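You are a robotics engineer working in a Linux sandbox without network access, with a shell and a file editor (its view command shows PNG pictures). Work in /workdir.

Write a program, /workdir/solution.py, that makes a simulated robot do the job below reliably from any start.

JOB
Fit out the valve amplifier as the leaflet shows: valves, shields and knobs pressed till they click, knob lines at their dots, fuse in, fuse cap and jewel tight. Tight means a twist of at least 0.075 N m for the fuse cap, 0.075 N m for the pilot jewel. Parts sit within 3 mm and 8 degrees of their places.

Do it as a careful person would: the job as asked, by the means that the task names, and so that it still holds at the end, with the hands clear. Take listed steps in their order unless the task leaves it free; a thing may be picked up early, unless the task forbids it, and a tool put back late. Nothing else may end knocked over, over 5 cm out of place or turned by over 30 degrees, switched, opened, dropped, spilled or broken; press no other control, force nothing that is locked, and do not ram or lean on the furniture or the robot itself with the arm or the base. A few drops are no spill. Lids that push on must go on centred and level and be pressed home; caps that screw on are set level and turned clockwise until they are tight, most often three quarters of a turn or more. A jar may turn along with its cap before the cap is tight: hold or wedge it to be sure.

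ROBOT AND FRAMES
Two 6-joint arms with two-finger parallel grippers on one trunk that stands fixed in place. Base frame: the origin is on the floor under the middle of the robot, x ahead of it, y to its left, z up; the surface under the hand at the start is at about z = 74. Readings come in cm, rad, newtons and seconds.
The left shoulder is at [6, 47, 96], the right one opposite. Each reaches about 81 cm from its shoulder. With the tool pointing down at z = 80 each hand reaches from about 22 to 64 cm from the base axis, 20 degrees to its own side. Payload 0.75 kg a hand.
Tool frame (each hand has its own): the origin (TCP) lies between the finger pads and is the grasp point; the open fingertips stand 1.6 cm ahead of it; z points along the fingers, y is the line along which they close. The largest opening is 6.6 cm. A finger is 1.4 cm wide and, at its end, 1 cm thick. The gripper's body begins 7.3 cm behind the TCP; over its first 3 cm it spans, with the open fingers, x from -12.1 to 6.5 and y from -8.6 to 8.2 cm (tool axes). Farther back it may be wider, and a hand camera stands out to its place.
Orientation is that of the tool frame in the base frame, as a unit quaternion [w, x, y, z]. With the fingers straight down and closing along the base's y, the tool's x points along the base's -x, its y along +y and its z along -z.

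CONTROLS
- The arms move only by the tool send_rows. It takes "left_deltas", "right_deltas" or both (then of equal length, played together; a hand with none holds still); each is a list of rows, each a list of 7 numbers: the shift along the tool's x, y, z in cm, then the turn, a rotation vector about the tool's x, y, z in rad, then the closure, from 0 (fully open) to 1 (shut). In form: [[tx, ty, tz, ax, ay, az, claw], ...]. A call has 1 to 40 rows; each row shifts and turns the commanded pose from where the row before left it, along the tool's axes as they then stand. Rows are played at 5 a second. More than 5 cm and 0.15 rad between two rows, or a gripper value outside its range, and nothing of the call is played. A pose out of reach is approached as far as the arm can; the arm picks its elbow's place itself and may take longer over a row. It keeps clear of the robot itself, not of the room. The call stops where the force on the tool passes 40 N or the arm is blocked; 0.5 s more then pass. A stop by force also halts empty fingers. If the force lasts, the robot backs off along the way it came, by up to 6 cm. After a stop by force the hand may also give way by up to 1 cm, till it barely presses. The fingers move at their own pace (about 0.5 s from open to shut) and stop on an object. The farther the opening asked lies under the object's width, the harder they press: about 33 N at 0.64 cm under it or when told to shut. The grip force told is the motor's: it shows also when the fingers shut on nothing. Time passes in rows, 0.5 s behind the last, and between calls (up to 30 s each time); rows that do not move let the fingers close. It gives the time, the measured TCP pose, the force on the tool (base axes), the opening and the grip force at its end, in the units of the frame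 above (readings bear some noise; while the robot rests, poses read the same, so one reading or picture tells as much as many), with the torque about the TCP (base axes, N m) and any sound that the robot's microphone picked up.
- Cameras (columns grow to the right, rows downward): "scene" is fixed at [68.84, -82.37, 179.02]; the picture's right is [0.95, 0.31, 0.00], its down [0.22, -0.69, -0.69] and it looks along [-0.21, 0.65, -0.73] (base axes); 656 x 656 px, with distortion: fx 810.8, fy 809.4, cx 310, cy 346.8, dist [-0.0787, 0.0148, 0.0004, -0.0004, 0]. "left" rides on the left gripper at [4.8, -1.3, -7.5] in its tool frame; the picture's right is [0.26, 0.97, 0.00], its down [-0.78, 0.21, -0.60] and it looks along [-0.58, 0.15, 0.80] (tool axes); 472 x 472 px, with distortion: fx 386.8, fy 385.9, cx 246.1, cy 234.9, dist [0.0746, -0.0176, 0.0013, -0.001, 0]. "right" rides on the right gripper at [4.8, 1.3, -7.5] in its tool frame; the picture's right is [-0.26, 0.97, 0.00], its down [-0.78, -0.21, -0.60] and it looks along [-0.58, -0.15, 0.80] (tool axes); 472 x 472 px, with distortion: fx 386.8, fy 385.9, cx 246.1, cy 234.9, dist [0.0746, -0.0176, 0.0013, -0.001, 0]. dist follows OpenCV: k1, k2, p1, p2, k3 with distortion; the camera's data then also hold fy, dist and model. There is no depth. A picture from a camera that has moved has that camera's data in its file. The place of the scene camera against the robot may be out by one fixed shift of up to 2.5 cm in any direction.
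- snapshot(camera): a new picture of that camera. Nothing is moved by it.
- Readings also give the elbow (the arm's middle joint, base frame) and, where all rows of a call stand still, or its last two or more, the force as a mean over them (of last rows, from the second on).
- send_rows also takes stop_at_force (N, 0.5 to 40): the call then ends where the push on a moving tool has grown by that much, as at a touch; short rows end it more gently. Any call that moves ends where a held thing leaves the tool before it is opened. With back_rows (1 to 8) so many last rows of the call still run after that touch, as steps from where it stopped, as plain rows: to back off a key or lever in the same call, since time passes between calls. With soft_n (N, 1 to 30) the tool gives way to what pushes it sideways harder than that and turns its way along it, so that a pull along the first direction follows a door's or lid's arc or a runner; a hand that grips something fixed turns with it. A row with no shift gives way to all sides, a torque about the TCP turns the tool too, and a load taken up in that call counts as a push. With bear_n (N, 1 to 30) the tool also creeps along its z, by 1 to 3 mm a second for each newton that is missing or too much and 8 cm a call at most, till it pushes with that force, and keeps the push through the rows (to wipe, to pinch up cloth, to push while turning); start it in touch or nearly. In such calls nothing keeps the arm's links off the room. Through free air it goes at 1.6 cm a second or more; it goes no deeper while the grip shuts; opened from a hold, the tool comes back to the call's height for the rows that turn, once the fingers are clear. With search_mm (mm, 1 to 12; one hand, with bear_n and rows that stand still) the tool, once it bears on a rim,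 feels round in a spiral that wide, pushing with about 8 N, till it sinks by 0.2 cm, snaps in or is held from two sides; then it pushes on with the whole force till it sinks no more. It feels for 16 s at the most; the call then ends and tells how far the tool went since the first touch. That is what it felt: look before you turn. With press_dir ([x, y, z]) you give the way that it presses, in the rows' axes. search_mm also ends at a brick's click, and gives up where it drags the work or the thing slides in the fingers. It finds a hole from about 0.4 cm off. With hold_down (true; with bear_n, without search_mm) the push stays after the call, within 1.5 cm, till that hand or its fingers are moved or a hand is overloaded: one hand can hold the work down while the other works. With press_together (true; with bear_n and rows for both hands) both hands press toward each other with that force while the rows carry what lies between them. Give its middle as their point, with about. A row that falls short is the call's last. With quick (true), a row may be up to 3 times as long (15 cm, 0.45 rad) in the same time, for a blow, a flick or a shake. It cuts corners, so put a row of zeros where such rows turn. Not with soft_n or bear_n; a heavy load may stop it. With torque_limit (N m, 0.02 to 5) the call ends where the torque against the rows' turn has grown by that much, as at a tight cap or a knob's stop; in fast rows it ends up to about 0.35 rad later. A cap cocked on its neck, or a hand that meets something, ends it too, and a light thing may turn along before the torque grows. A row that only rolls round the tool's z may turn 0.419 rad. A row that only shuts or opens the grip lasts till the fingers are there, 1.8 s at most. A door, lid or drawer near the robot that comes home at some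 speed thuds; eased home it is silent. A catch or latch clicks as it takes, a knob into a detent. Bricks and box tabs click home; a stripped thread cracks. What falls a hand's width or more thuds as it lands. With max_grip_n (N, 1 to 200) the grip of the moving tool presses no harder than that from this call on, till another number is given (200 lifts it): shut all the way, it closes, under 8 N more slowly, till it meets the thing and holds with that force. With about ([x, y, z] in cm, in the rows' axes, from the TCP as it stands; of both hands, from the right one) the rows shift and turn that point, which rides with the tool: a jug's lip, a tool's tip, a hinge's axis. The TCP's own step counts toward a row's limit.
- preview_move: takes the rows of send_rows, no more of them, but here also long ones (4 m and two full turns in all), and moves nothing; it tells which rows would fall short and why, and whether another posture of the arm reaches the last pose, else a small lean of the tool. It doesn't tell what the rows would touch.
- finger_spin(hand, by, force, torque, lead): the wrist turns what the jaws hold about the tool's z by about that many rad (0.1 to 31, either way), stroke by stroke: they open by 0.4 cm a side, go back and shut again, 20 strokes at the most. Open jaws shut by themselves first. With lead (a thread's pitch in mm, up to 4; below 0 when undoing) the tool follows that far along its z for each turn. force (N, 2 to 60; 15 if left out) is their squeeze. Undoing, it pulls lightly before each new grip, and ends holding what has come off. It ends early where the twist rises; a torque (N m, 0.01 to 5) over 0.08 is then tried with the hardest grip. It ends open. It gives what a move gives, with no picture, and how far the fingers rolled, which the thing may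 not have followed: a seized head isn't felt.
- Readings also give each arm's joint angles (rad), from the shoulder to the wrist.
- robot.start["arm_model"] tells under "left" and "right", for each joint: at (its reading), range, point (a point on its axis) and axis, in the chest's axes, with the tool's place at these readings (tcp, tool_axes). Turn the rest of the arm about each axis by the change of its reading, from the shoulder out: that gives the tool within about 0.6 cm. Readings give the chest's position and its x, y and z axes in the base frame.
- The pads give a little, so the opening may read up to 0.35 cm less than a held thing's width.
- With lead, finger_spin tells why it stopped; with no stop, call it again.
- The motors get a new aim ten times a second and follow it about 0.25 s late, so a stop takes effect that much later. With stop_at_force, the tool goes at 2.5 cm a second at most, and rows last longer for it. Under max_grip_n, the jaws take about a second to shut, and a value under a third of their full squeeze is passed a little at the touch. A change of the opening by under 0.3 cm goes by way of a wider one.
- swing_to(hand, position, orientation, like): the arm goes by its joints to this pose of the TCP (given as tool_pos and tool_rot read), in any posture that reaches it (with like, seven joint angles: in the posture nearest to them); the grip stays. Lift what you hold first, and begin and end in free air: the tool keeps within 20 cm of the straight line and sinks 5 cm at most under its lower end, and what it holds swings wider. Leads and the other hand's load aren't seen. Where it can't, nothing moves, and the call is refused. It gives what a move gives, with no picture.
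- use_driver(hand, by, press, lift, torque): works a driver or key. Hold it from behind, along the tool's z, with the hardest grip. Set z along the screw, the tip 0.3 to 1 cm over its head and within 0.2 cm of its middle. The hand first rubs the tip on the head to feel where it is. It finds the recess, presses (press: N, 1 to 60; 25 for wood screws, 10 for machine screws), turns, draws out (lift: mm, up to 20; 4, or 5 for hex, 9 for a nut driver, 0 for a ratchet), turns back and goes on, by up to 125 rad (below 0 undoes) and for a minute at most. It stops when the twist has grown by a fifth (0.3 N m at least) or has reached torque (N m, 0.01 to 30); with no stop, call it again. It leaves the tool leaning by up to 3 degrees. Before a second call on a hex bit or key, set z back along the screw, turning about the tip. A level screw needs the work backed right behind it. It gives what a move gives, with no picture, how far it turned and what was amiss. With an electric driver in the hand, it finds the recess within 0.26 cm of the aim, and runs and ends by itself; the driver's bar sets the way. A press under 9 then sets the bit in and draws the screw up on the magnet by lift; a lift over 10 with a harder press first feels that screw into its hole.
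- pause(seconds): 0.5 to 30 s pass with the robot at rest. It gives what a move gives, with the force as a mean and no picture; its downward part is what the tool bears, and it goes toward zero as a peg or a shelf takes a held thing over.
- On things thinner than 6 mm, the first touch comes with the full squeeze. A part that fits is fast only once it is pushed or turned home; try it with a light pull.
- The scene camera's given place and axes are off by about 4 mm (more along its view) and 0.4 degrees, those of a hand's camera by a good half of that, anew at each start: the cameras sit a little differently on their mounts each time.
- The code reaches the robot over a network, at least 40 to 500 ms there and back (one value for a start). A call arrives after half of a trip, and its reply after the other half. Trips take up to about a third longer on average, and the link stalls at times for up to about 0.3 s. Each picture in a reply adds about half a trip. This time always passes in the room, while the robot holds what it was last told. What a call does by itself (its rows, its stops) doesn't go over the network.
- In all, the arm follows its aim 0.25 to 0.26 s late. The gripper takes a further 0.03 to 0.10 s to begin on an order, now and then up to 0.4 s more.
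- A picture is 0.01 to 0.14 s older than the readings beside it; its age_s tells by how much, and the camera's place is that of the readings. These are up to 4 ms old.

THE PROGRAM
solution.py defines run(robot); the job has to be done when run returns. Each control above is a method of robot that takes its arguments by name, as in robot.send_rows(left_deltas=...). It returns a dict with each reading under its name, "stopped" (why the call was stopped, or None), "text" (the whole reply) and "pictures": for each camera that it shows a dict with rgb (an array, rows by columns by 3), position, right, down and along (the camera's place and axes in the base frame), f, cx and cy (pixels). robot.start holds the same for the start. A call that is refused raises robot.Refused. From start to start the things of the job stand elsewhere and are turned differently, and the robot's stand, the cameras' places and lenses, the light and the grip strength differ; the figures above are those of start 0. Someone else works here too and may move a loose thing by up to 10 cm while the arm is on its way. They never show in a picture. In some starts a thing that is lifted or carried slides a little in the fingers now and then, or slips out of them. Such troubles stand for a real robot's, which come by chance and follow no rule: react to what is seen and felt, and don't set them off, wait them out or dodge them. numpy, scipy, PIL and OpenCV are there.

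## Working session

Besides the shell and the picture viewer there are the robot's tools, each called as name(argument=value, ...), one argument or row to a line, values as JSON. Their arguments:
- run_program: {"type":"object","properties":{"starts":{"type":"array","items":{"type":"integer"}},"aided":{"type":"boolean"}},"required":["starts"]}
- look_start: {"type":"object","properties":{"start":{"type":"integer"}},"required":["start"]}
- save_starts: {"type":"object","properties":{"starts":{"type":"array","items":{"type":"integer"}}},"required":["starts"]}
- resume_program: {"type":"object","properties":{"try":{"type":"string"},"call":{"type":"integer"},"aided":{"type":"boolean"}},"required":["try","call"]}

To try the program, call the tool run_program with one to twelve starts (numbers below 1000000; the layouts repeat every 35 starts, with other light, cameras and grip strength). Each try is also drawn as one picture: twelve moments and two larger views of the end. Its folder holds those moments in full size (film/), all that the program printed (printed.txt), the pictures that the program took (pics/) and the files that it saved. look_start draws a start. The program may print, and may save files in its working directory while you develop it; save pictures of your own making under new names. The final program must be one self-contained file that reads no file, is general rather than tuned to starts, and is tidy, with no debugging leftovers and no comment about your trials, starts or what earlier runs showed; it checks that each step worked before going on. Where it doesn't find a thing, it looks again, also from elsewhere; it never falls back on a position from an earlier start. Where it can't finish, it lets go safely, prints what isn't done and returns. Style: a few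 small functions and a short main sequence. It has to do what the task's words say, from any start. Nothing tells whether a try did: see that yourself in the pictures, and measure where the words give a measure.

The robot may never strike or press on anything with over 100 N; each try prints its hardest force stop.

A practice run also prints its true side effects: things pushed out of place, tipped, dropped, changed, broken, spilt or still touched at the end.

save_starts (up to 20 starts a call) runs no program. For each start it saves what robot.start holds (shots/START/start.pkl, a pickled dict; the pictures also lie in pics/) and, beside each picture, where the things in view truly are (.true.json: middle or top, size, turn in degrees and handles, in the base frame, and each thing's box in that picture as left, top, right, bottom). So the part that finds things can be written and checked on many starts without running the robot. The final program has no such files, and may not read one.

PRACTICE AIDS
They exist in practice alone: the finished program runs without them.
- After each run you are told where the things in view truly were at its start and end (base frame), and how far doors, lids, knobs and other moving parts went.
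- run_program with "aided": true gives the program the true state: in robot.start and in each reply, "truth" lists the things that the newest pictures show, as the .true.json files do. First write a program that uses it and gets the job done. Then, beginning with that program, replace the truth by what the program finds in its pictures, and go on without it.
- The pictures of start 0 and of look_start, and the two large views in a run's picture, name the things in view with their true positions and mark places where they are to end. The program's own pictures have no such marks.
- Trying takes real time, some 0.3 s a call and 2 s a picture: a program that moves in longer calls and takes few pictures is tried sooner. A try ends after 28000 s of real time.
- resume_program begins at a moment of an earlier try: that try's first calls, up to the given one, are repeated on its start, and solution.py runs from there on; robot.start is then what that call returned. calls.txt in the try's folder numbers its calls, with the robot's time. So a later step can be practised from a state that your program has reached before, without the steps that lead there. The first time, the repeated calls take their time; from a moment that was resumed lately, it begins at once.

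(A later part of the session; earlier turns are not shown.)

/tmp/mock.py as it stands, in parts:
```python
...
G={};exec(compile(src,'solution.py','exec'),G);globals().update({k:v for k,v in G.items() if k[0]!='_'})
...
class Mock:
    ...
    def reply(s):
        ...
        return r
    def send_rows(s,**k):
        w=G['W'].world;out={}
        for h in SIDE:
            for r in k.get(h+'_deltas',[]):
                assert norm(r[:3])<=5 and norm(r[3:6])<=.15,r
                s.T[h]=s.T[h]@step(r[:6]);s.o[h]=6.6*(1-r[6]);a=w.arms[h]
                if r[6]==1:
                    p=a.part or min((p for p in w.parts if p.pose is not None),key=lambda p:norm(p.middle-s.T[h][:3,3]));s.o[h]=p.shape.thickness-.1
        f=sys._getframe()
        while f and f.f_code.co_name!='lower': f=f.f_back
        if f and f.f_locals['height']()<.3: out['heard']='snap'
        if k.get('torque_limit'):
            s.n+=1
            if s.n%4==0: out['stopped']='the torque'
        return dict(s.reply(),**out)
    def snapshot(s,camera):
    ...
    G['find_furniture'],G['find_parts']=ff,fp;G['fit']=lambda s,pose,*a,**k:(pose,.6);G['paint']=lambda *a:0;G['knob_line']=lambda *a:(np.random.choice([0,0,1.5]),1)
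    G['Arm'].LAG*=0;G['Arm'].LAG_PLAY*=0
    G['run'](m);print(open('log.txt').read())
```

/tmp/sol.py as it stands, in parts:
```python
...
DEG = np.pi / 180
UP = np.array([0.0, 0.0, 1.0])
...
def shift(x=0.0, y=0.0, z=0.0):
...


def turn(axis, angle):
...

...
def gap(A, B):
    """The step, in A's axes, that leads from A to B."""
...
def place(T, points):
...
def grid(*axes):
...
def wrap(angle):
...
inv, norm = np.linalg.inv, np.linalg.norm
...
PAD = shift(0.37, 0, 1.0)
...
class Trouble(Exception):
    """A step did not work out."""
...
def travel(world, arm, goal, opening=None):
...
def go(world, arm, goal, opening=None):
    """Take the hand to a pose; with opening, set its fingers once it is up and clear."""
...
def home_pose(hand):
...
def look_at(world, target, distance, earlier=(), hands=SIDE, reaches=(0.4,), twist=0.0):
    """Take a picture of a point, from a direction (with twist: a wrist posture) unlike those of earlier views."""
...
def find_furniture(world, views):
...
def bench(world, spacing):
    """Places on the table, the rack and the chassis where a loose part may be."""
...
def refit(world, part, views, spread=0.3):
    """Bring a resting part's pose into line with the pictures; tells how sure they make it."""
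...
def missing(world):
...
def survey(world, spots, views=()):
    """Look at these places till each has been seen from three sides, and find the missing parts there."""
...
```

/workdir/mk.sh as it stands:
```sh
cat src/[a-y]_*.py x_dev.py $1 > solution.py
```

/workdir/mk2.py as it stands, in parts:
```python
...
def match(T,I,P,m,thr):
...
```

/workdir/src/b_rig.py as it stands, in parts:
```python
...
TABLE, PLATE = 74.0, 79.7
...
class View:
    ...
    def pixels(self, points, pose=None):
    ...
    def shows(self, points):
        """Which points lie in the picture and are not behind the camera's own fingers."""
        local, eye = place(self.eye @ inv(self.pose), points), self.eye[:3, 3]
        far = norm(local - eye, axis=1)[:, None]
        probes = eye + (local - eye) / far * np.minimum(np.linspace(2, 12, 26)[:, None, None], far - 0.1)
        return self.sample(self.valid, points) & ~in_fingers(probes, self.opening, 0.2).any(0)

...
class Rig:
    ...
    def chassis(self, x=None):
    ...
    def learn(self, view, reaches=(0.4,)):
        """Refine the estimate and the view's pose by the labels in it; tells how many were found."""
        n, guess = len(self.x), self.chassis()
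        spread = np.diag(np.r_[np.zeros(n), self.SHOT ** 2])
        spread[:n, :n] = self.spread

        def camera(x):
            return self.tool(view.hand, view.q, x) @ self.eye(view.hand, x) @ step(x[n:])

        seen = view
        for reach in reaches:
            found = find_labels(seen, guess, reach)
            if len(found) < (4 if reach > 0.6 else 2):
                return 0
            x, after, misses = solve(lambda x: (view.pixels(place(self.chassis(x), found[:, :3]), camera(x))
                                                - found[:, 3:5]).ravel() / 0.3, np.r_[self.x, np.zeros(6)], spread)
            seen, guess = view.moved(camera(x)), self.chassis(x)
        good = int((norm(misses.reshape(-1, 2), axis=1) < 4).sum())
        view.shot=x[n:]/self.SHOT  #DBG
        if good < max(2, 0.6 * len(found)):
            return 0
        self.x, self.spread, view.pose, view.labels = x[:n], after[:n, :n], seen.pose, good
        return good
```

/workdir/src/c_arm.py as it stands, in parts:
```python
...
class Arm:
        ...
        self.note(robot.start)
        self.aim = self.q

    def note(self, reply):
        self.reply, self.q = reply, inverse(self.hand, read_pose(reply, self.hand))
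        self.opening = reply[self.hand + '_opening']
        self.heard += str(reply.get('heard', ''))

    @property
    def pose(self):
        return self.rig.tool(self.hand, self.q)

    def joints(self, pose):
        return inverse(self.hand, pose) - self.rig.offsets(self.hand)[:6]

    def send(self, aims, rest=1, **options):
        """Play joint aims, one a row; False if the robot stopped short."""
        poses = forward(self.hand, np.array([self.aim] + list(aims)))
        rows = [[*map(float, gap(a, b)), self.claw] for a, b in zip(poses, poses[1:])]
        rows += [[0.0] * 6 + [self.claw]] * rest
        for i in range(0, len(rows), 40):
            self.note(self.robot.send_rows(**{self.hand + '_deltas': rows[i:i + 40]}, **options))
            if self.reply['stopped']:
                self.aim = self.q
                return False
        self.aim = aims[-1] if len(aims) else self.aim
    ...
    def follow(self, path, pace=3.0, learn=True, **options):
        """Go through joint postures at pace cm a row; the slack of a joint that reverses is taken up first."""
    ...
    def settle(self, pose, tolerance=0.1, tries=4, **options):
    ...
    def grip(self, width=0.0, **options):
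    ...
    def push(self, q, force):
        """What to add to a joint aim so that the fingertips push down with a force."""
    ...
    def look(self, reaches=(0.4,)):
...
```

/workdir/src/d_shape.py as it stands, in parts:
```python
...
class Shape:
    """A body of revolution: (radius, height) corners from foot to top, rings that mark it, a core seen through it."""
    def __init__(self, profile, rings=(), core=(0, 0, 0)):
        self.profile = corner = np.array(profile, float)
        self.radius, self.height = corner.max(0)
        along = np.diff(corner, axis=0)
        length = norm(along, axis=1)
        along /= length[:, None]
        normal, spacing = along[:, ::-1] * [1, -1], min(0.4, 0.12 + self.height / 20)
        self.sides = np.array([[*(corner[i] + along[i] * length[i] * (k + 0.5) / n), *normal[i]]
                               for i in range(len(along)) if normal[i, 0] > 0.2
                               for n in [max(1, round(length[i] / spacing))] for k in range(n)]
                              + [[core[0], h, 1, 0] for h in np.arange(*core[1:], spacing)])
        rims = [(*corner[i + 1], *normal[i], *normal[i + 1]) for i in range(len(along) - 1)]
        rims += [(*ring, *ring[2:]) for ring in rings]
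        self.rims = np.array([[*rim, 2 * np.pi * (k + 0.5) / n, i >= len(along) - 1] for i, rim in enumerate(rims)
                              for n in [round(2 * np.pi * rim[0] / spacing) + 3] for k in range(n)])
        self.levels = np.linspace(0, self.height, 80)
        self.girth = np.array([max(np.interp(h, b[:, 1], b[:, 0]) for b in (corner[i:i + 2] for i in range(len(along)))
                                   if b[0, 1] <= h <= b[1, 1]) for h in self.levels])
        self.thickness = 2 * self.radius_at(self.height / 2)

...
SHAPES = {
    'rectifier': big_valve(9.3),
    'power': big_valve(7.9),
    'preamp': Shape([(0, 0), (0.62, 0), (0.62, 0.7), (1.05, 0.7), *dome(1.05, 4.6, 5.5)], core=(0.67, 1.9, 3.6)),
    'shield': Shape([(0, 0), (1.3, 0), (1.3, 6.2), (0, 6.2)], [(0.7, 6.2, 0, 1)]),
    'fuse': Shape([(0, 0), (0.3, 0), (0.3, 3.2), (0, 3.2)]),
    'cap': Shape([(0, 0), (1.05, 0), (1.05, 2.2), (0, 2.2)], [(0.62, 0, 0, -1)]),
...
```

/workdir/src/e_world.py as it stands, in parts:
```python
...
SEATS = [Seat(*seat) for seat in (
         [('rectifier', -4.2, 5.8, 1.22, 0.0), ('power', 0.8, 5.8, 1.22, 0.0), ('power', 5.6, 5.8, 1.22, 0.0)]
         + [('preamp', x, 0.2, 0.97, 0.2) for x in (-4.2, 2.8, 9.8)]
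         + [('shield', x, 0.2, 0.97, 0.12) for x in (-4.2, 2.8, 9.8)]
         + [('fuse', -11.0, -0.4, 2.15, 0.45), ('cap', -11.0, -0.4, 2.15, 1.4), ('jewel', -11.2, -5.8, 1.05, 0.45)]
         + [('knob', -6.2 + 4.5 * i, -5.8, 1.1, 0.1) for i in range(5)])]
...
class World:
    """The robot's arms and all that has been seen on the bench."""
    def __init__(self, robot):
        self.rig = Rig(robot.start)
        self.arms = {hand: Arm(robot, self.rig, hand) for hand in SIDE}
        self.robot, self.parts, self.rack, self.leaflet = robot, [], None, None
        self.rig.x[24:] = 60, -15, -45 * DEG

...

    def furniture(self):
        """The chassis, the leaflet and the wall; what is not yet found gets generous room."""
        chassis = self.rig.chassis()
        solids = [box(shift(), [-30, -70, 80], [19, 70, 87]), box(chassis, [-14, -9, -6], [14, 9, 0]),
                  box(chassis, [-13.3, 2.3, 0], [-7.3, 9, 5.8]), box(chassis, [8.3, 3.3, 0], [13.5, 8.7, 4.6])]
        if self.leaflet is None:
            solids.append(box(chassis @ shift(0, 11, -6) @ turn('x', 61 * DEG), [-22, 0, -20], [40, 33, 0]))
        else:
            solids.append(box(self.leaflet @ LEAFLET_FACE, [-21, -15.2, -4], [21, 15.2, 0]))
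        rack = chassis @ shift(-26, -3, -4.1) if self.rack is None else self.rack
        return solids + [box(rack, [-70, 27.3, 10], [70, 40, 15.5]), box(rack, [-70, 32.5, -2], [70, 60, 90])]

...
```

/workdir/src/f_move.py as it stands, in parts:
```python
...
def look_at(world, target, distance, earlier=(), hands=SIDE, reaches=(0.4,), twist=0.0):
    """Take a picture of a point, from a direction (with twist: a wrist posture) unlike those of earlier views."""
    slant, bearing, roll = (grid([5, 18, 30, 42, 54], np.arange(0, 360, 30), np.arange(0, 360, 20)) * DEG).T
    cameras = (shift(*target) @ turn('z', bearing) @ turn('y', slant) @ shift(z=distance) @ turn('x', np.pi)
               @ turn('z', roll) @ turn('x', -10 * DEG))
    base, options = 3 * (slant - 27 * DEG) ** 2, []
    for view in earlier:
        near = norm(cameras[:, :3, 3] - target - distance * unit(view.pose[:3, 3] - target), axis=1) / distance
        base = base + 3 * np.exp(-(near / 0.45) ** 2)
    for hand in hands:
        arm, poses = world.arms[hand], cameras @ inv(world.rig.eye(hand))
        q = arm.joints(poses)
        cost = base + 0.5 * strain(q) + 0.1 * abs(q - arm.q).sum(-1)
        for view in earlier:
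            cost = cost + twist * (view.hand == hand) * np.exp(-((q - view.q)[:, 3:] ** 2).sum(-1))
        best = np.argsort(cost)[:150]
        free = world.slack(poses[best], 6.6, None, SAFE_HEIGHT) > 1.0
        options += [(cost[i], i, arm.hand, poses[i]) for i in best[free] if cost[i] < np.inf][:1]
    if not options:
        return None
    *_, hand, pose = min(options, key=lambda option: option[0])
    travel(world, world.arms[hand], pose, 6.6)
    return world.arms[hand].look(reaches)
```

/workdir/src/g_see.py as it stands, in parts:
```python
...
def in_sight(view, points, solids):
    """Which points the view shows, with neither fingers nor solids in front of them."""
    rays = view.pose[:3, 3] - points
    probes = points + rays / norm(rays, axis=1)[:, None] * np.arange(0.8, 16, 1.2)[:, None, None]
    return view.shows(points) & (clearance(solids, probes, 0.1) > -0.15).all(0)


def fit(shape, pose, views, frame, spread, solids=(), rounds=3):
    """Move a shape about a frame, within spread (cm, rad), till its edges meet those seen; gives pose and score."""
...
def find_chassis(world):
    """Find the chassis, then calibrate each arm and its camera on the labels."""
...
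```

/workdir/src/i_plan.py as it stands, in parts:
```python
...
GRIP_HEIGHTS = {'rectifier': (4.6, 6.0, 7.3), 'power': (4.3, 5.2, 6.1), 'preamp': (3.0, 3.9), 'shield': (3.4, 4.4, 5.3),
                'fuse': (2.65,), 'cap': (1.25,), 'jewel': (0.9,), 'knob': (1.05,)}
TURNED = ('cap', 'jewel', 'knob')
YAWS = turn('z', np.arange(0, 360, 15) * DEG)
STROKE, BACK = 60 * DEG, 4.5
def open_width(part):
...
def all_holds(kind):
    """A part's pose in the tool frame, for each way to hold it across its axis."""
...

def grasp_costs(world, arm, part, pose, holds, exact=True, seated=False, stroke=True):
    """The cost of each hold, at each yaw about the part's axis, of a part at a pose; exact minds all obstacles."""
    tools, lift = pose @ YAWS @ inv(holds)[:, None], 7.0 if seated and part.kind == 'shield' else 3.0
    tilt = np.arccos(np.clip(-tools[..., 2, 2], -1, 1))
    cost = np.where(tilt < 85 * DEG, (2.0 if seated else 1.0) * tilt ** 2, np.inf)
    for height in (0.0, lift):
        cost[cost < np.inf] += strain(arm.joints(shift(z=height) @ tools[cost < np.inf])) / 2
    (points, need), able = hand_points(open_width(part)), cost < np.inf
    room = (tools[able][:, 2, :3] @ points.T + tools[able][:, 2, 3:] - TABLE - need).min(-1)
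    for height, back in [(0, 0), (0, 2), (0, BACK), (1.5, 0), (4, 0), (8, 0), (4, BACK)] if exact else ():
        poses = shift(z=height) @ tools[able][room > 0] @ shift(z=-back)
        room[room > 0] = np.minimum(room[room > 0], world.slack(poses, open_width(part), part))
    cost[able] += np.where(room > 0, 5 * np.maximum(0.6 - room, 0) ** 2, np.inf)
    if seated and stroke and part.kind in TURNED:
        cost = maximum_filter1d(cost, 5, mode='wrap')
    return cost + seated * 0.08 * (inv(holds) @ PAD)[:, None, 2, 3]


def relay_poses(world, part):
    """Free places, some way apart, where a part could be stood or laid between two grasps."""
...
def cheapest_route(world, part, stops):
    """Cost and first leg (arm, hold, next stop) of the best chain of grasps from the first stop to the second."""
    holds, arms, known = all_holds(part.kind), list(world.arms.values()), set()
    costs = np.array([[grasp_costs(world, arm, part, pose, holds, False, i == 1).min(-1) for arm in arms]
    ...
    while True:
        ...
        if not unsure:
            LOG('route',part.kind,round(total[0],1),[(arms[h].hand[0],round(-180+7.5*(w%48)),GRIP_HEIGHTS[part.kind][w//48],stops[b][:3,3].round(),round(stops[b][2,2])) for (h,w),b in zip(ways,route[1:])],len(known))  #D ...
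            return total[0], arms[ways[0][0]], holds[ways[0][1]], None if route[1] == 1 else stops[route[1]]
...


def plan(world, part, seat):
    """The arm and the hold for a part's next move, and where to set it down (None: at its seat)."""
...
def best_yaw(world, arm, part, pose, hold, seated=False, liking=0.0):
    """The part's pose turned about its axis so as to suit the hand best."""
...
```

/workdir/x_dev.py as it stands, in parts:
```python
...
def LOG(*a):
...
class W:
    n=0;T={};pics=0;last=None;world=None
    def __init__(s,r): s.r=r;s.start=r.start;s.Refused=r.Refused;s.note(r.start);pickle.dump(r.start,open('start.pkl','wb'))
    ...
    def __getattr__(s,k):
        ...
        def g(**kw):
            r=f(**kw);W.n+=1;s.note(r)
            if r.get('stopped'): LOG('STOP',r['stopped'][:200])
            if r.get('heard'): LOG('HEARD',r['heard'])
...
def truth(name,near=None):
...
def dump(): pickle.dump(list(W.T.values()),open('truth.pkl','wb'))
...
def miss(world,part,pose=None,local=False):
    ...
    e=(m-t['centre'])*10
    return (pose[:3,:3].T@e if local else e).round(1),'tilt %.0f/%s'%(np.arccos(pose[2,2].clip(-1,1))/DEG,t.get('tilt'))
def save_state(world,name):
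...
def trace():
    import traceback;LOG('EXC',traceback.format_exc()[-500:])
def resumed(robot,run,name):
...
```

View /workdir/v/z.png

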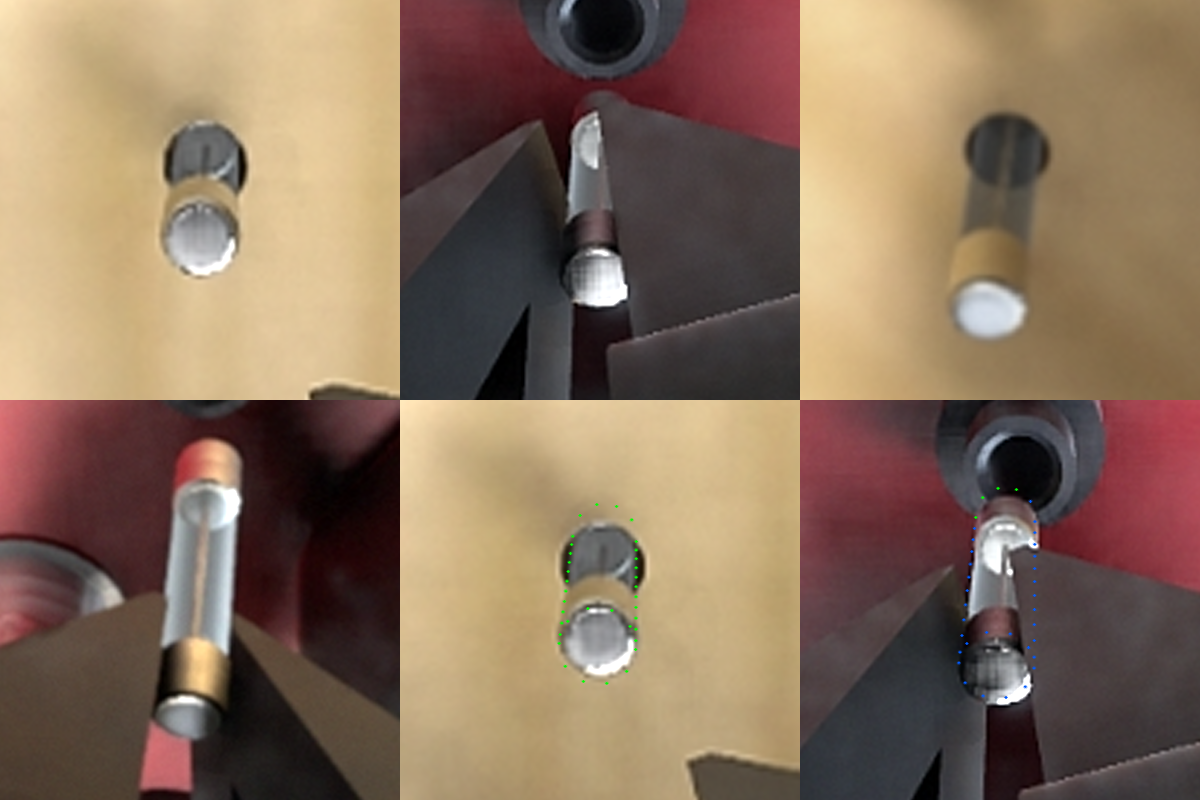

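```bash
cd /workdir && python - <<'EOF'
def sub(f,a,b):
    s=open(f).read();assert a in s,(f,a);open(f,'w').write(s.replace(a,b))
sub('src/i_plan.py',"if seated and stroke and part.kind in TURNED:","if seated and part.kind in TURNED:")
sub('src/i_plan.py',"exact=True, seated=False, stroke=True):","exact=True, seated=False):")
sub('src/d_shape.py',"min(0.4, 0.12 + self.height / 20)","min(0.4, 0.12 + self.height / 20, self.radius / 2)")
sub('src/d_shape.py',"Shape([(0, 0), (0.3, 0), (0.3, 3.2), (0, 3.2)])","Shape([(0, 0), (0.3, 0), (0.3, 3.2), (0, 3.2)], [(0.3, 0.6, 1, 0), (0.3, 2.6, 1, 0)])")
sub('src/g_see.py',"np.arange(0.8, 16, 1.2)[:, None, None]","np.r_[0.1, 0.8:16:1.2][:, None, None]")
sub('src/b_rig.py',"self.opening, 0.2).any(0)","self.opening, 0.0).any(0)")
sub('src/b_rig.py',"spread = np.diag(np.r_[np.zeros(n), self.SHOT ** 2])\n        spread[:n, :n] = self.spread","spread = np.diag(np.r_[np.zeros(24), self.CREEP, self.SHOT] ** 2)\n        spread[:n, :n] += self.spread")
sub('src/b_rig.py',"    SHOT = ","    CREEP = np.r_[0.01, 0.01, 0.0005]\n    SHOT = ")
sub('src/e_world.py',"[('fuse', -11.0, -0.4, 2.15, 0.45), ('cap', -11.0, -0.4, 2.15, 1.4), ('jewel', -11.2, -5.8, 1.05, 0.45)]","[('fuse', -11.0, -0.4, 2.15, 0.3), ('cap', -11.0, -0.4, 2.15, 1.35), ('jewel', -11.2, -5.8, 1.05, 0.3)]")
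sub('src/e_world.py',"self.robot, self.parts, self.rack, self.leaflet = robot, [], None, None","self.robot, self.parts, self.rack, self.leaflet, self.lost_at = robot, [], None, None, None")
sub('src/e_world.py',"""    def furniture(self):""","""    def loose(self, kind):
        return [part for part in self.parts if part.kind == kind and not part.seated]

    def furniture(self):""")
sub('src/c_arm.py',"""    def joints(self, pose):""","""    @property
    def holding(self):
        return self.part is not None and -0.4 < self.opening - self.part.shape.thickness < 0.3

    @property
    def clicked(self):
        \"\"\"Whether a part was heard to snap in, and not to pop out again since.\"\"\"
        return self.heard.rfind('snap') > self.heard.rfind('pop')

    def joints(self, pose):""")
EOF
cat > src/j_hand.py <<'EOF'


# ---------------------------------------------------------------- picking up and setting down

def lose(world, part, where):
    world.parts.remove(part)
    world.lost_at = where


def sight(world, arm, part, tool):
    """Hover before a grasp and correct the part's pose by the hand's own picture; tells how far it was off."""
    travel(world, arm, tool @ shift(z=-BACK), open_width(part))
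    view, before = arm.look(), part.middle
    score = refit(world, part, [view.moved(arm.pose @ arm.rig.eye(arm.hand))], 0.35)
    LOG('sight %.2f' % score, ((part.middle - before) * 10).round(), miss(world, part))  #DBG
    if score < 0.15:
        lose(world, part, before)
        raise Trouble(f'the {part.kind} is no longer where it was')
    return norm(part.middle - before)


def close_on(arm, tool):
    if not (arm.line(tool @ shift(z=-1.5)) and arm.settle(tool, 0.12, 3)):
        raise Trouble('the hand met something')
    arm.grip()


def pick(world, arm, part, hold):
    for _ in range(3):
        yaw = best_yaw(world, arm, part, part.pose, hold)
        if sight(world, arm, part, part.pose @ yaw @ inv(hold)) < 0.5:
            break
    close_on(arm, part.pose @ yaw @ inv(hold))
    start, pad = arm.pose, inv(part.pose @ yaw) @ arm.pose @ PAD
    LOG('grip', arm.opening, arm.reply[arm.hand + '_grip_force'], (gap(part.pose @ yaw @ inv(hold), start)[:3] * 10).round())  #DBG
    arm.part, arm.hold = part, PAD @ turn('y', np.arctan2(pad[2, 0], pad[0, 0])) @ shift(-pad[0, 3], 0, -pad[2, 3])
    if not arm.holding:
        let_go(arm)
        lose(world, part, part.middle)
        raise Trouble(f'the fingers missed the {part.kind}')
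    part.pose = None
    if not (arm.line(shift(z=1.6) @ start, 0.6) and arm.line(shift(z=3) @ start)):
        raise Trouble(f'the {part.kind} did not come up')


def let_go(arm):
    """Open the fingers and draw them back from their part."""
    arm.grip(open_width(arm.part))
    arm.part = None
    arm.line(arm.pose @ shift(z=-BACK))


def hover(world, arm, pose, height):
    """Carry the part above a pose and measure its hold; gives the view and the tool pose that takes it there."""
    travel(world, arm, shift(z=height) @ pose @ inv(arm.hold))
    view, shape, eye = arm.look(), arm.part.shape, arm.rig.eye(arm.hand)
    if not arm.holding:
        raise Trouble(f'the {arm.part.kind} slipped out of the fingers')
    before=arm.hold  #DBG
    arm.hold, score = fit(shape, arm.hold, [view.moved(eye)], PAD, [0.15, 0.03, 0.15, 0, 0.008 * shape.height, 0])
    LOG('hold %.2f' % score, (gap(before, arm.hold) * [10, 10, 10, 57, 57, 57])[[0,2,4]].round(), miss(world, arm.part, view.pose @ inv(eye) @ arm.hold, True))  #DBG
    return view, arm.pose @ eye @ inv(view.pose) @ pose @ inv(arm.hold)


def lower(arm, tool, rim, strength):
    """Feel the way down to a pose, harder once past a rim that high above it; gives the height left."""
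    lag, force = np.where(np.arange(6) == 1, arm.lag[1], 0.5 * (arm.aim - arm.q)), 0.0

    def height():
        return (arm.pose @ PAD - tool @ PAD)[2, 3]

    for _ in range(30):
        before = height()
        if before > rim:
            lag = lag + np.clip(0.6 * (arm.joints(shift(z=before) @ tool) - arm.q), -0.004, 0.004)
        q = arm.joints(shift(z=before - 0.25) @ tool)
        moved = arm.send([q + lag + arm.push(q, force)])
        LOG('  f', force, ((arm.pose @ arm.hold - tool @ arm.hold)[:3, 3] * 10).round(1), 'F', np.round(arm.reply[arm.hand + '_contact_force']), arm.heard)  #DBG
        force += 3.0 * (before - height() < 0.1)
        if not moved or arm.clicked or force > np.interp(rim - height(), [0.1, 0.3], [min(6, strength), strength]):
            break
    arm.send([arm.q + np.where(np.arange(6) == 1, arm.lag[1], 0.5 * lag)])
    return height()


def set_down(world, arm, pose):
    _, tool = hover(world, arm, pose @ best_yaw(world, arm, arm.part, pose, arm.hold), 2.0)
    arm.settle(shift(z=0.5) @ tool, 0.15, 2)
    arm.heard = ''
    if lower(arm, tool, 0.0, 3) > 0.6:
        raise Trouble(f'something is in the way of the {arm.part.kind}')
    arm.part.pose = shift(*(arm.pose @ arm.hold - pose)[:2, 3]) @ pose
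    let_go(arm)


def empty_hands(world):
    """Set down what a hand still holds, and note what has fallen out of one."""
    for arm in world.arms.values():
        arm.send([], 2)
        if arm.holding and not arm.part.seated:
            poses = relay_poses(world, arm.part)
            costs = [grasp_costs(world, arm, arm.part, pose, arm.hold[None]).min() for pose in poses]
            set_down(world, arm, poses[np.argmin(costs)])
        elif arm.part is not None:
            if not arm.part.seated:
                lose(world, arm.part, arm.pose[:3, 3])
            let_go(arm)
EOF
cat > src/k_seat.py <<'EOF'


# ---------------------------------------------------------------- fitting the parts

PECKS = [(0, 0), (1, 0), (-1, 0), (0, 0), (0, 1), (0, -1), (2, 0), (-2, 0), (1, 1), (-1, -1), (1, -1), (-1, 1)]


def knob_line(view, pose):
    """The angle from a knob's y axis to the line on its top, and how clear the line is."""
    angle, radius = grid(np.arange(-180, 180) * DEG, np.linspace(0.3, 0.85, 8)).T
    points = place(pose, np.c_[-radius * np.sin(angle), radius * np.cos(angle), 0 * angle + SHAPES['knob'].height])
    u, v = view.pixels(points).T
    grey = np.log(map_coordinates(view.rgb.mean(2), [v, u], order=1) + 5).reshape(360, -1)
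    dark = np.median(np.minimum(np.roll(grey, 25, 0), np.roll(grey, -25, 0)) - grey, axis=1)
    dark = gaussian_filter1d(dark, 5, mode='wrap')
    return (dark.argmax() - 180) * DEG, dark.max()


def entry_yaw(world, arm, seat):
    """The yaw at which the held part goes on: a knob's line toward its dot, a screw ready for its first stroke."""
    yaw = best_yaw(world, arm, arm.part, world.seat(seat), arm.hold, True)
    if seat.kind != 'knob':
        return yaw @ turn('z', STROKE / 2 * (seat.kind in SCREWED))
    view, _ = hover(world, arm, world.seat(seat) @ yaw, 3.0)
    line, clear = knob_line(view, view.pose @ inv(view.eye) @ arm.hold)
    LOG('line', line / DEG, round(clear, 2))  #DBG
    arm.hold = arm.hold @ turn('z', line)
    return best_yaw(world, arm, arm.part, world.seat(seat), arm.hold, True, (clear > 0.4) * abs(wrap(ANGLES)))


def stroke(arm, axis, tool, start, end, force=0.0, **options):
    """Turn a tool pose about an upright axis from one angle to another; False if the hand was stopped."""
    angles = np.linspace(start, end, 2 + int(abs(end - start) / 0.1))[1:]
    path = arm.joints(axis @ turn('z', angles) @ inv(axis) @ tool)
    return arm.follow([q + arm.push(q, force) for q in path], 1.5, False, **options)


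def thread_caught(arm, axis):
    """Give a cap its first stroke and try it with a light pull."""
    stroke(arm, axis, arm.pose, 0.0, -STROKE, 3.0)
    aim, height = arm.aim, arm.pose[2, 3]
    arm.send([arm.joints(shift(z=0.4) @ arm.pose) + arm.lag[0] * (np.arange(6) == 1) - arm.push(arm.q, 3.0)], 2)
    risen = arm.pose[2, 3] - height
    LOG('pull %.2f' % risen)  #DBG
    arm.send([aim])
    return risen < 0.25 and arm.holding


def insert(world, arm, seat):
    """Bring the held part over its seat and push it in, feeling about if it lands on the rim."""
    part, rim, yaw = arm.part, seat.rim - seat.foot, entry_yaw(world, arm, seat)
    over, arm.heard = SHAPES['preamp'].height + 0.2 if seat.kind == 'shield' else rim, ''
    for k, (x, y) in enumerate(PECKS):
        if k % 3 == 0:
            _, tool = hover(world, arm, world.seat(seat) @ yaw, over + 0.9)
            arm.settle(shift(z=over + 0.4) @ tool, 0.07, 3)
        aim = shift(*0.12 * x * np.cross(tool[:3, 1], UP) + 0.1 * y * tool[:3, 1]) @ tool
        arm.line(shift(z=rim + 0.4) @ aim, 0.6)
        arm.settle(shift(z=rim + 0.35) @ aim, 0.07, 3)
        height = lower(arm, aim, rim, 3 if seat.kind in SCREWED + ('fuse',) else 24)
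        LOG('peck', k, '%.2f' % height, arm.heard)  #DBG
        if arm.clicked or (seat.kind == 'fuse' and height < 0.6) or (
                seat.kind in SCREWED and height < rim - 0.1 and thread_caught(arm, world.seat(seat))):
            part.pose, part.seated = world.seat(seat), True
            return let_go(arm)
        if not (arm.holding and arm.line(shift(z=rim + 0.4 - height) @ arm.pose, 0.6)):
            break
    raise Trouble(f'the {part.kind} did not go in')


def take_hold(world, part):
    """The arm that best turns a seated part, brought before it, and the tool's pose in the middle of a stroke."""
    holds = all_holds(part.kind)
    holds = holds[holds[:, 2, 2] < -0.6]
    costs = np.array([grasp_costs(world, arm, part, part.pose, holds, True, True) for arm in world.arms.values()])
    if costs.min() == np.inf:
        raise Trouble(f'no room to turn the {part.kind}')
    hand, hold, yaw = np.unravel_index(costs.argmin(), costs.shape)
    arm, tool = list(world.arms.values())[hand], part.pose @ YAWS[yaw] @ inv(holds[hold])
    travel(world, arm, tool @ shift(z=-BACK), open_width(part))
    drift = arm.pose @ arm.rig.eye(arm.hand) @ inv(arm.look().pose)
    if not arm.line(drift @ tool):
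        raise Trouble('the hand met something')
    arm.part, arm.hold, arm.heard = part, holds[hold], 'snap'
    return arm, drift @ part.pose, drift @ tool


def twist(arm, axis, tool, angle, **options):
    """Grip a seated part and turn it by one stroke, pushing a little; False if the hand was stopped."""
    now = inv(axis) @ arm.pose @ inv(tool) @ axis
    stroke(arm, axis, tool, np.arctan2(now[1, 0], now[0, 0]), -angle / 2)
    arm.settle(axis @ turn('z', -angle / 2) @ inv(axis) @ tool, 0.12, 2)
    arm.grip()
    if not arm.holding:
        raise Trouble(f'the fingers missed the {arm.part.kind}')
    before=arm.pose  #DBG
    done = stroke(arm, axis, tool, -angle / 2, angle / 2, 3.0, **options)
    W.tw.append('%d%s' % (norm(gap(before, arm.pose)[3:]) / DEG, '' if done else '!'))  #DBG
    if not arm.clicked:
        lower(arm, arm.pose, 1.0, 15)
    arm.grip(open_width(arm.part))
    return done


def tighten(world, part):
    arm, axis, tool = take_hold(world, part)
    stops = 0
    for _ in range(40):
        stops = 0 if twist(arm, axis, tool, -STROKE, torque_limit=0.12) else stops + 1
        if stops == 3:
            LOG('twists', *W.tw); W.tw = []  #DBG
            return let_go(arm)
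    LOG('twists', *W.tw); W.tw = []  #DBG
    raise Trouble(f'the {part.kind} does not get tight')


def point_at_dot(world, part):
    views = []
    for _ in range(6):
        views += filter(None, [look_at(world, part.middle, 15, views[-1:], ['right'])])
        line, clear = knob_line(views[-1], part.pose)
        LOG('dot', line / DEG, round(clear, 2), views[-1].labels, (now('knob', part.middle) or {}).get('yaw'), truth('chassis')[0]['yaw'] if W.T else '')  #DBG
        if clear > 0.4 and abs(line) < 3.5 * DEG:
            return
        if clear > 0.4:
            arm, axis, tool = take_hold(world, part)
            count = 1 + int(abs(line) / STROKE)
            for _ in range(count):
                twist(arm, axis, tool, -line / count)
            LOG('twists', *W.tw, arm.heard); W.tw = []  #DBG
            let_go(arm)
    raise Trouble('the knob does not point at its dot')
EOF
cat > src/m_main.py <<'EOF'


# ---------------------------------------------------------------- the job

def explore(world):
    views = find_chassis(world)
    for x, y in ((-26, 14), (-30, 0), (-20, 20), (-26, -8)):
        views += filter(None, [look_at(world, (world.rig.chassis() @ shift(x, y, -4))[:3, 3], 30)])
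    find_furniture(world, views)
    spots = bench(world, 0.33)
    survey(world, spots[spots[:, 2] < PLATE], views)


def search(world):
    """Look for missing parts, first about the place where one was last seen and then everywhere."""
    spots = bench(world, 0.33)
    if world.lost_at is not None:
        survey(world, spots[norm((spots - world.lost_at)[:, :2], axis=1) < 13])
    survey(world, spots)
    world.lost_at = None
    LOG('searched', dict(missing(world)), [(p.kind, round(p.score, 2), miss(world, p)) for p in world.parts[-2:]])  #DBG


def fetch(world, seat):
    """Get a part of the right kind into a seat, by way of other places and the other hand if need be."""
    if not world.loose(seat.kind):
        raise Trouble(f'no loose {seat.kind} was found')
    part = min(world.loose(seat.kind), key=lambda p: min(
        grasp_costs(world, arm, p, p.pose, all_holds(p.kind)).min() for arm in world.arms.values()))
    for _ in range(5):
        arm, hold, stop = plan(world, part, seat)
        pick(world, arm, part, hold)
        if stop is None:
            insert(world, arm, seat)
            return part
        set_down(world, arm, stop)
    raise Trouble(f'the {part.kind} did not get to its seat')


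def fill(world, seat):
    """Fit one part, starting afresh after a mishap; False if it can't be done."""
    part = None
    for _ in range(5):
        try:
            empty_hands(world)
            if missing(world) and (world.lost_at is not None or not world.loose(seat.kind)):
                search(world)
            part = part or fetch(world, seat)
            if seat.kind in SCREWED:
                tighten(world, part)
            if seat.kind == 'knob':
                point_at_dot(world, part)
            return True
        except Trouble as trouble:
            print(f'{trouble}; trying again')
            LOG('TROUBLE', trouble)  #DBG
            if 'no way to' in str(trouble): break  #DBG
    return False
EOF
python - <<'EOF'
def sub(f,a,b):
    s=open(f).read();assert a in s,(f,a);open(f,'w').write(s.replace(a,b))
sub('src/i_plan.py',"""TURNED = ('cap', 'jewel', 'knob')
YAWS = turn('z', np.arange(0, 360, 15) * DEG)""","""SCREWED, TURNED = ('cap', 'jewel'), ('cap', 'jewel', 'knob')
ANGLES = np.arange(0, 360, 15) * DEG
YAWS = turn('z', ANGLES)""")
sub('src/i_plan.py',"""LOG('route',part.kind,round(total[0],1),[(arms[h].hand[0],round(-180+7.5*(w%48)),GRIP_HEIGHTS[part.kind][w//48],stops[b][:3,3].round(),round(stops[b][2,2])) for (h,w),b in zip(ways,route[1:])],len(known))""",
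"""LOG('route',round(total[0],1),'>'.join('%s%d/%.1f%s'%(arms[h].hand[0],round(-180+7.5*(w%48)),GRIP_HEIGHTS[part.kind][w//48],'L'*(abs(stops[b][2,2])<.5)) for (h,w),b in zip(ways,route[1:])))""")
sub('x_dev.py',"n=0;T={}","tw=[];n=0;T={}")
sub('x_dev.py',"return (pose[:3,:3].T@e if local else e).round(1),'tilt %.0f/%s'%(np.arccos(pose[2,2].clip(-1,1))/DEG,t.get('tilt'))","return 'e%.0f,%.0f,%.0f'%tuple(pose[:3,:3].T@e if local else e)+' t%.0f/%s'%(np.arccos(pose[2,2].clip(-1,1))/DEG,t.get('tilt'))")
sub('x_dev.py',"if r.get('stopped'): LOG","if r.get('stopped') and 'torque grew' not in r['stopped']: LOG")
sub('mock.py',"if s.n%4==0: out['stopped']='the torque'","if s.n%8>4: out['stopped']='the torque'")
sub('mock.py',"if f and f.f_locals['height']()<.3: out['heard']='snap'","if f and f.f_locals['height']()<.3 and f.f_locals['strength']>3: out['heard']='snap'")
sub('mock.py',"G['Arm'].LAG*=0","tc=G['thread_caught'];G['thread_caught']=lambda *a:tc(*a) or True\n    G['Arm'].LAG*=0")
sub('mock.py',"    def send_rows(s,**k):\n        w=G['W'].world;out={}\n","    def send_rows(s,**k):\n        w=G['W'].world;out={};T0=dict(s.T)\n")
sub('mock.py',"        if k.get('torque_limit'):","        if f and f.f_locals['height']()<0: s.T=T0\n        if k.get('torque_limit'):")
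EOF
cat > e15.py <<'EOF'
def run(robot):
    robot=W(robot);W.world=world=World(robot)
    try:
        explore(world);LOG('found',dict(missing(world)),[(p.kind[:3],round(float(p.score),2)) for p in world.parts[-4:]]);save_state(world,'s')
        for i,seat in enumerate(SEATS):
            LOG('=====',i,seat.kind)
            if not fill(world,seat): LOG('FAILED')
            save_state(world,'s%d'%i)
        for arm in world.arms.values(): go(world,arm,home_pose(arm.hand))
        W.last=robot.snapshot(camera='scene').get('truth');LOG('END')
    except Exception: trace()
    finally: dump()
EOF
cat > lg.py <<'EOF'
import sys,re,glob
for d in sorted(glob.glob('/workdir/runs/%s*'%sys.argv[1])) if '_' not in sys.argv[1] else ['/workdir/runs/'+sys.argv[1]]:
    rows=[''];n=0
    for l in open(d+'/log.txt'):
        m=re.match(r'\[(\d+) (\d+)s\] (.*)',l);t=m.group(3) if m else l.rstrip()
        if m: n,cpu=m.group(1),m.group(2)
        if re.match(r'pic |  f |CHECKP|HEARD (snap|pop)$',t): continue
        t=re.sub(r' +',' ',t).replace('. ',' ').replace('.]',']').replace('[ ','[').replace('-0 ','0 ').replace('-0]','0]').replace('-0,','0,').replace('np.float64','').replace('sight 0','S').replace('hold 0','H').replace('peck ','p').replace('route ','').replace('; the commanded pose is now the measured one','').replace(' None','')
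        if t.startswith('grip') and len(sys.argv)<4: continue
        if t.startswith('====='): rows.append('%s@%s'%(t[6:],n))
        else: rows[-1]+=' | '+t
    print('##',d[14:],n,'calls',cpu,'s')
    mode=sys.argv[2] if len(sys.argv)>2 else 'odd'
    for r in rows:
        if mode=='all' or re.search(mode if mode!='odd' else r'TROUBLE|FAILED|EXC|STOP|HEARD|p[3-9] |S\.1|H\.[01]|found \{\'',r): print(r[:1500])
EOF
sh mk.sh e15.py; python mock.py 1 > /dev/null; mkdir -p runs/mock_1; cp /tmp/mock/log.txt runs/mock_1/; python lg.py mock_1 all | cut -c1-330 | tail -9
```

```text
## mock_1 58 calls 7 s
 | found {} [('kno', 1.0), ('pre', 1.0), ('shi', 1.0), ('kno', 1.0)]
0 rectifier@56 | EXC ^^^^^^^^^^^^^^^^^^^^^^^^^^^^^^ |  File "solution.py", line 1051, in <genexpr> |  LOG('route',round(total[0],1),'>'.join('%s%d/%.1f%s'%(arms[h].hand[0],round(-180+7.5*(w%48)),GRIP_HEIGHTS[part.kind][w//48],'L'*(abs(stops[b][2,2])<.5)) for (h,w),b in zip(ways,route[1:]))) #DBG |  ~~~^^~~~~~~~~~~~~~~~~~~~~~~ | 
```

```bash
cd /workdir && python - <<'EOF'
def sub(f,a,b):
    s=open(f).read();assert a in s,(f,a);open(f,'w').write(s.replace(a,b))
sub('src/i_plan.py',"abs(stops[b][2,2])<.5))","int(abs(stops[b][2,2])<.5)))")
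sub('src/i_plan.py',"'L'*(int(","'L'*(int(") if 0 else None
EOF
grep -n "'L'" src/i_plan.py | cut -c150-; sed -i "s/'L'\*(int(abs(stops\[b\]\[2,2\])<.5)))/'L'*int(abs(stops[b][2,2])<.5))/" src/i_plan.py; cat > mo.sh <<'EOF'
export OMP_NUM_THREADS=1; sh mk.sh $1; python mock.py $2 > /dev/null; mkdir -p runs/mock_1; cp /tmp/mock/log.txt runs/mock_1/; python lg.py mock_1 ${3:-odd} | cut -c1-${4:-400}
EOF
sh mo.sh e15.py 1 all | tail -9
```

```text
bs(stops[b][2,2])<.5))) for (h,w),b in zip(ways,route[1:])))  #DBG
4 preamp@212 | 2.9 r8/3.0 | S.60 [0 0 0] e6,0,1 t0/0 | H.60 [0 0 0] | p0 -0.13 snapsnap
5 preamp@237 | 3.0 r15/3.9 | S.60 [0 0 0] e6,0,-1 t0/0 | H.60 [0 0 0] | p0 -0.13 snapsnap
6 shield@263 | 4.3 r38/3.4 | S.60 [0 0 0] e4,-1,-1 t0/0 | H.60 [0 0 0] | p0 -0.05 snapsnap
7 shield@289 | 3.3 r22/3.4 | S.60 [0 0 0] e5,-1,0 t0/0 | H.60 [0 0 0] | p0 -0.05 snapsnap
8 shield@315 | 3.4 r22/5.3 | S.60 [0 0 0] e7,-1,-1 t0/0 | H.60 [0 0 0] | p0 -0.05 snapsnap
9 fuse@341 | 4.2 r0/2.6 | S.60 [0 0 0] e5,0,-1 t0/0 | H.60 [0 0 0] | p0 -0.05 
10 cap@373 | 5.0 r22/1.2 | S.60 [0 0 0] | H.60 [0 0 0] | p0 -0.10  | pull 0.90 | STOP the torque | STOP the torque | STOP the torque | twists 60 60 60 60 60! 60! 60!
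11 jewel@445 | 3.9 r0/0.9 | S.60 [0 0 0] | H.60 [0 0 0] | p0 -0.15  | pull 0.74 | STOP the torque | STOP the torque | STOP the torque | twists 59 59 59 59 59 59! 59! 59!
12 knob@523 | 3.4 r0/1.1 | S.60 [0 0 0] e5,-3,1 t0/0 | H.60 [0 0 0] | line 0.0 1 | H.60 [0 0 0] | p0 -0.15 snapsnap | EXC Traceback (most recent call last): |  File "solution.py", line 1433, in run |  if not fill(world,seat): LOG('FAILED') |  ~~~~^^^^^^^^^^^^ |  File "solution.py", line 1364, in fill |  point_at_dot(world, part) |  ~~~~~~~~~~~~^^^^^^^^^^^^^ |  File "solution.py", line 1301, in poi
```

```bash
cd /workdir && tail -5 /tmp/mock/log.txt | cut -c1-200; sed -i "s/LOG('dot', line \/ DEG, round(clear, 2), views\[-1\].labels, .*#DBG/LOG('dot %.0f %.2f' % (line \/ DEG, clear), views[-1].labels, true_yaw(part))  #DBG/" src/k_seat.py; cat >> x_dev.py <<'EOF'
def true_yaw(part):
    t,ch=now('knob',part.middle),now('chassis',part.middle)
    return 'true %d'%((t['yaw']-ch['yaw']+180)%360-180) if t and ch and norm(t['centre']-part.middle)<2 else ''
EOF
sed -i 's/traceback.format_exc()\[-500:\]/" ".join(l for l in traceback.format_exc().split("\\n")[-9:] if "^^" not in l and "~~" not in l)[-420:]/' x_dev.py
sh mo.sh e15.py 1 knob 900| tail -9
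```

```text
  File "solution.py", line 1301, in point_at_dot
    line, clear = knob_line(views[-1], part.pose)
                            ~~~~~^^^^
IndexError: list index out of range

## mock_1 554 calls 29 s
12 knob@523 | 3.4 r0/1.1 | S.60 [0 0 0] e5,-3,1 t0/0 | H.60 [0 0 0] | line 85.94366926962348 1 | H.60 [0 0 0] | p0 -0.15 snapsnap | EXC File "solution.py", line 1364, in fill point_at_dot(world, part) File "solution.py", line 1301, in point_at_dot line, clear = knob_line(views[-1], part.pose) IndexError: list index out of range 
```

```bash
cd /workdir && python - <<'EOF'
def sub(f,a,b):
    s=open(f).read();assert a in s,(f,a);open(f,'w').write(s.replace(a,b))
sub('src/f_move.py',"""    if not options:
        return None
""","""    if not options:
        return look_at(world, target, distance + 3, earlier, hands, reaches, twist) if distance < 29 else None
""")
sub('src/k_seat.py',"""        views += filter(None, [look_at(world, part.middle, 15, views[-1:], ['right'])])
        line, clear = knob_line(views[-1], part.pose)
""","""        views = [look_at(world, part.middle, 18, views)]
        if views[0] is None:
            break
        line, clear = knob_line(views[0], fit(part.shape, part.pose, views, part.pose, [0.1, 0.1, 0.05, 0, 0, 0])[0])
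""")
EOF
sh mo.sh e15.py 1 knob 500| tail -9
```

```text
## mock_1 794 calls 43 s
12 knob@523 | 3.4 r0/1.1 | S.60 [0 0 0] e5,-3,1 t0/0 | H.60 [0 0 0] | line 0.0 1 | H.60 [0 0 0] | p0 -0.15 snapsnap | dot 0 1.00 0 
13 knob@557 | 3.4 r0/1.1 | S.60 [0 0 0] e4,-2,1 t0/0 | H.60 [0 0 0] | line 85.94366926962348 1 | H.60 [0 0 0] | p0 -0.15 snapsnap | dot 0 1.00 0 
14 knob@590 | 3.8 r0/1.1 | S.60 [0 0 0] e3,-1,0 t0/0 | H.60 [0 0 0] | line 0.0 1 | H.60 [0 0 0] | p0 -0.15 snapsnap | dot 0 1.00 0 
15 knob@623 | 3.8 r0/1.1 | S.60 [0 0 0] e3,-1,-1 t0/0 | H.60 [0 0 0] | line 0.0 1 | H.60 [0 0 0] | p0 -0.15 snapsnap | dot 86 1.00 0  | twists 42 42 snap | dot 86 1.00 0  | twists 42 42 snap | dot 0 1.00 0 
16 knob@694 | 16.4 r-98/1.1L>l-90/1.1L>r-45/1.1 | S.60 [0 0 0] e4,0,0 t90/87 | H.60 [0 0 0] | 11.9 l-90/1.1L>r-45/1.1 | S.60 [0 0 0] | H.60 [0 0 0] | 7.7 r-45/1.1 | 7.7 r-45/1.1 | S.60 [0 0 0] | H.60 [0 0 0] | line 85.94366926962348 1 | H.60 [0 0 0] | p0 -0.15 snapsnap | dot 86 1.00 0  | twists 42 42 snap | dot 0 1.00 0  | EXC W.last=robot.snapshot(camera='scene').get('truth');LOG('END') File "solution.py", line 1390, in g r=f(**kw);W.n+=1;s.note(r) File "/workdir/mock.py", line 33, in snapshot 
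```

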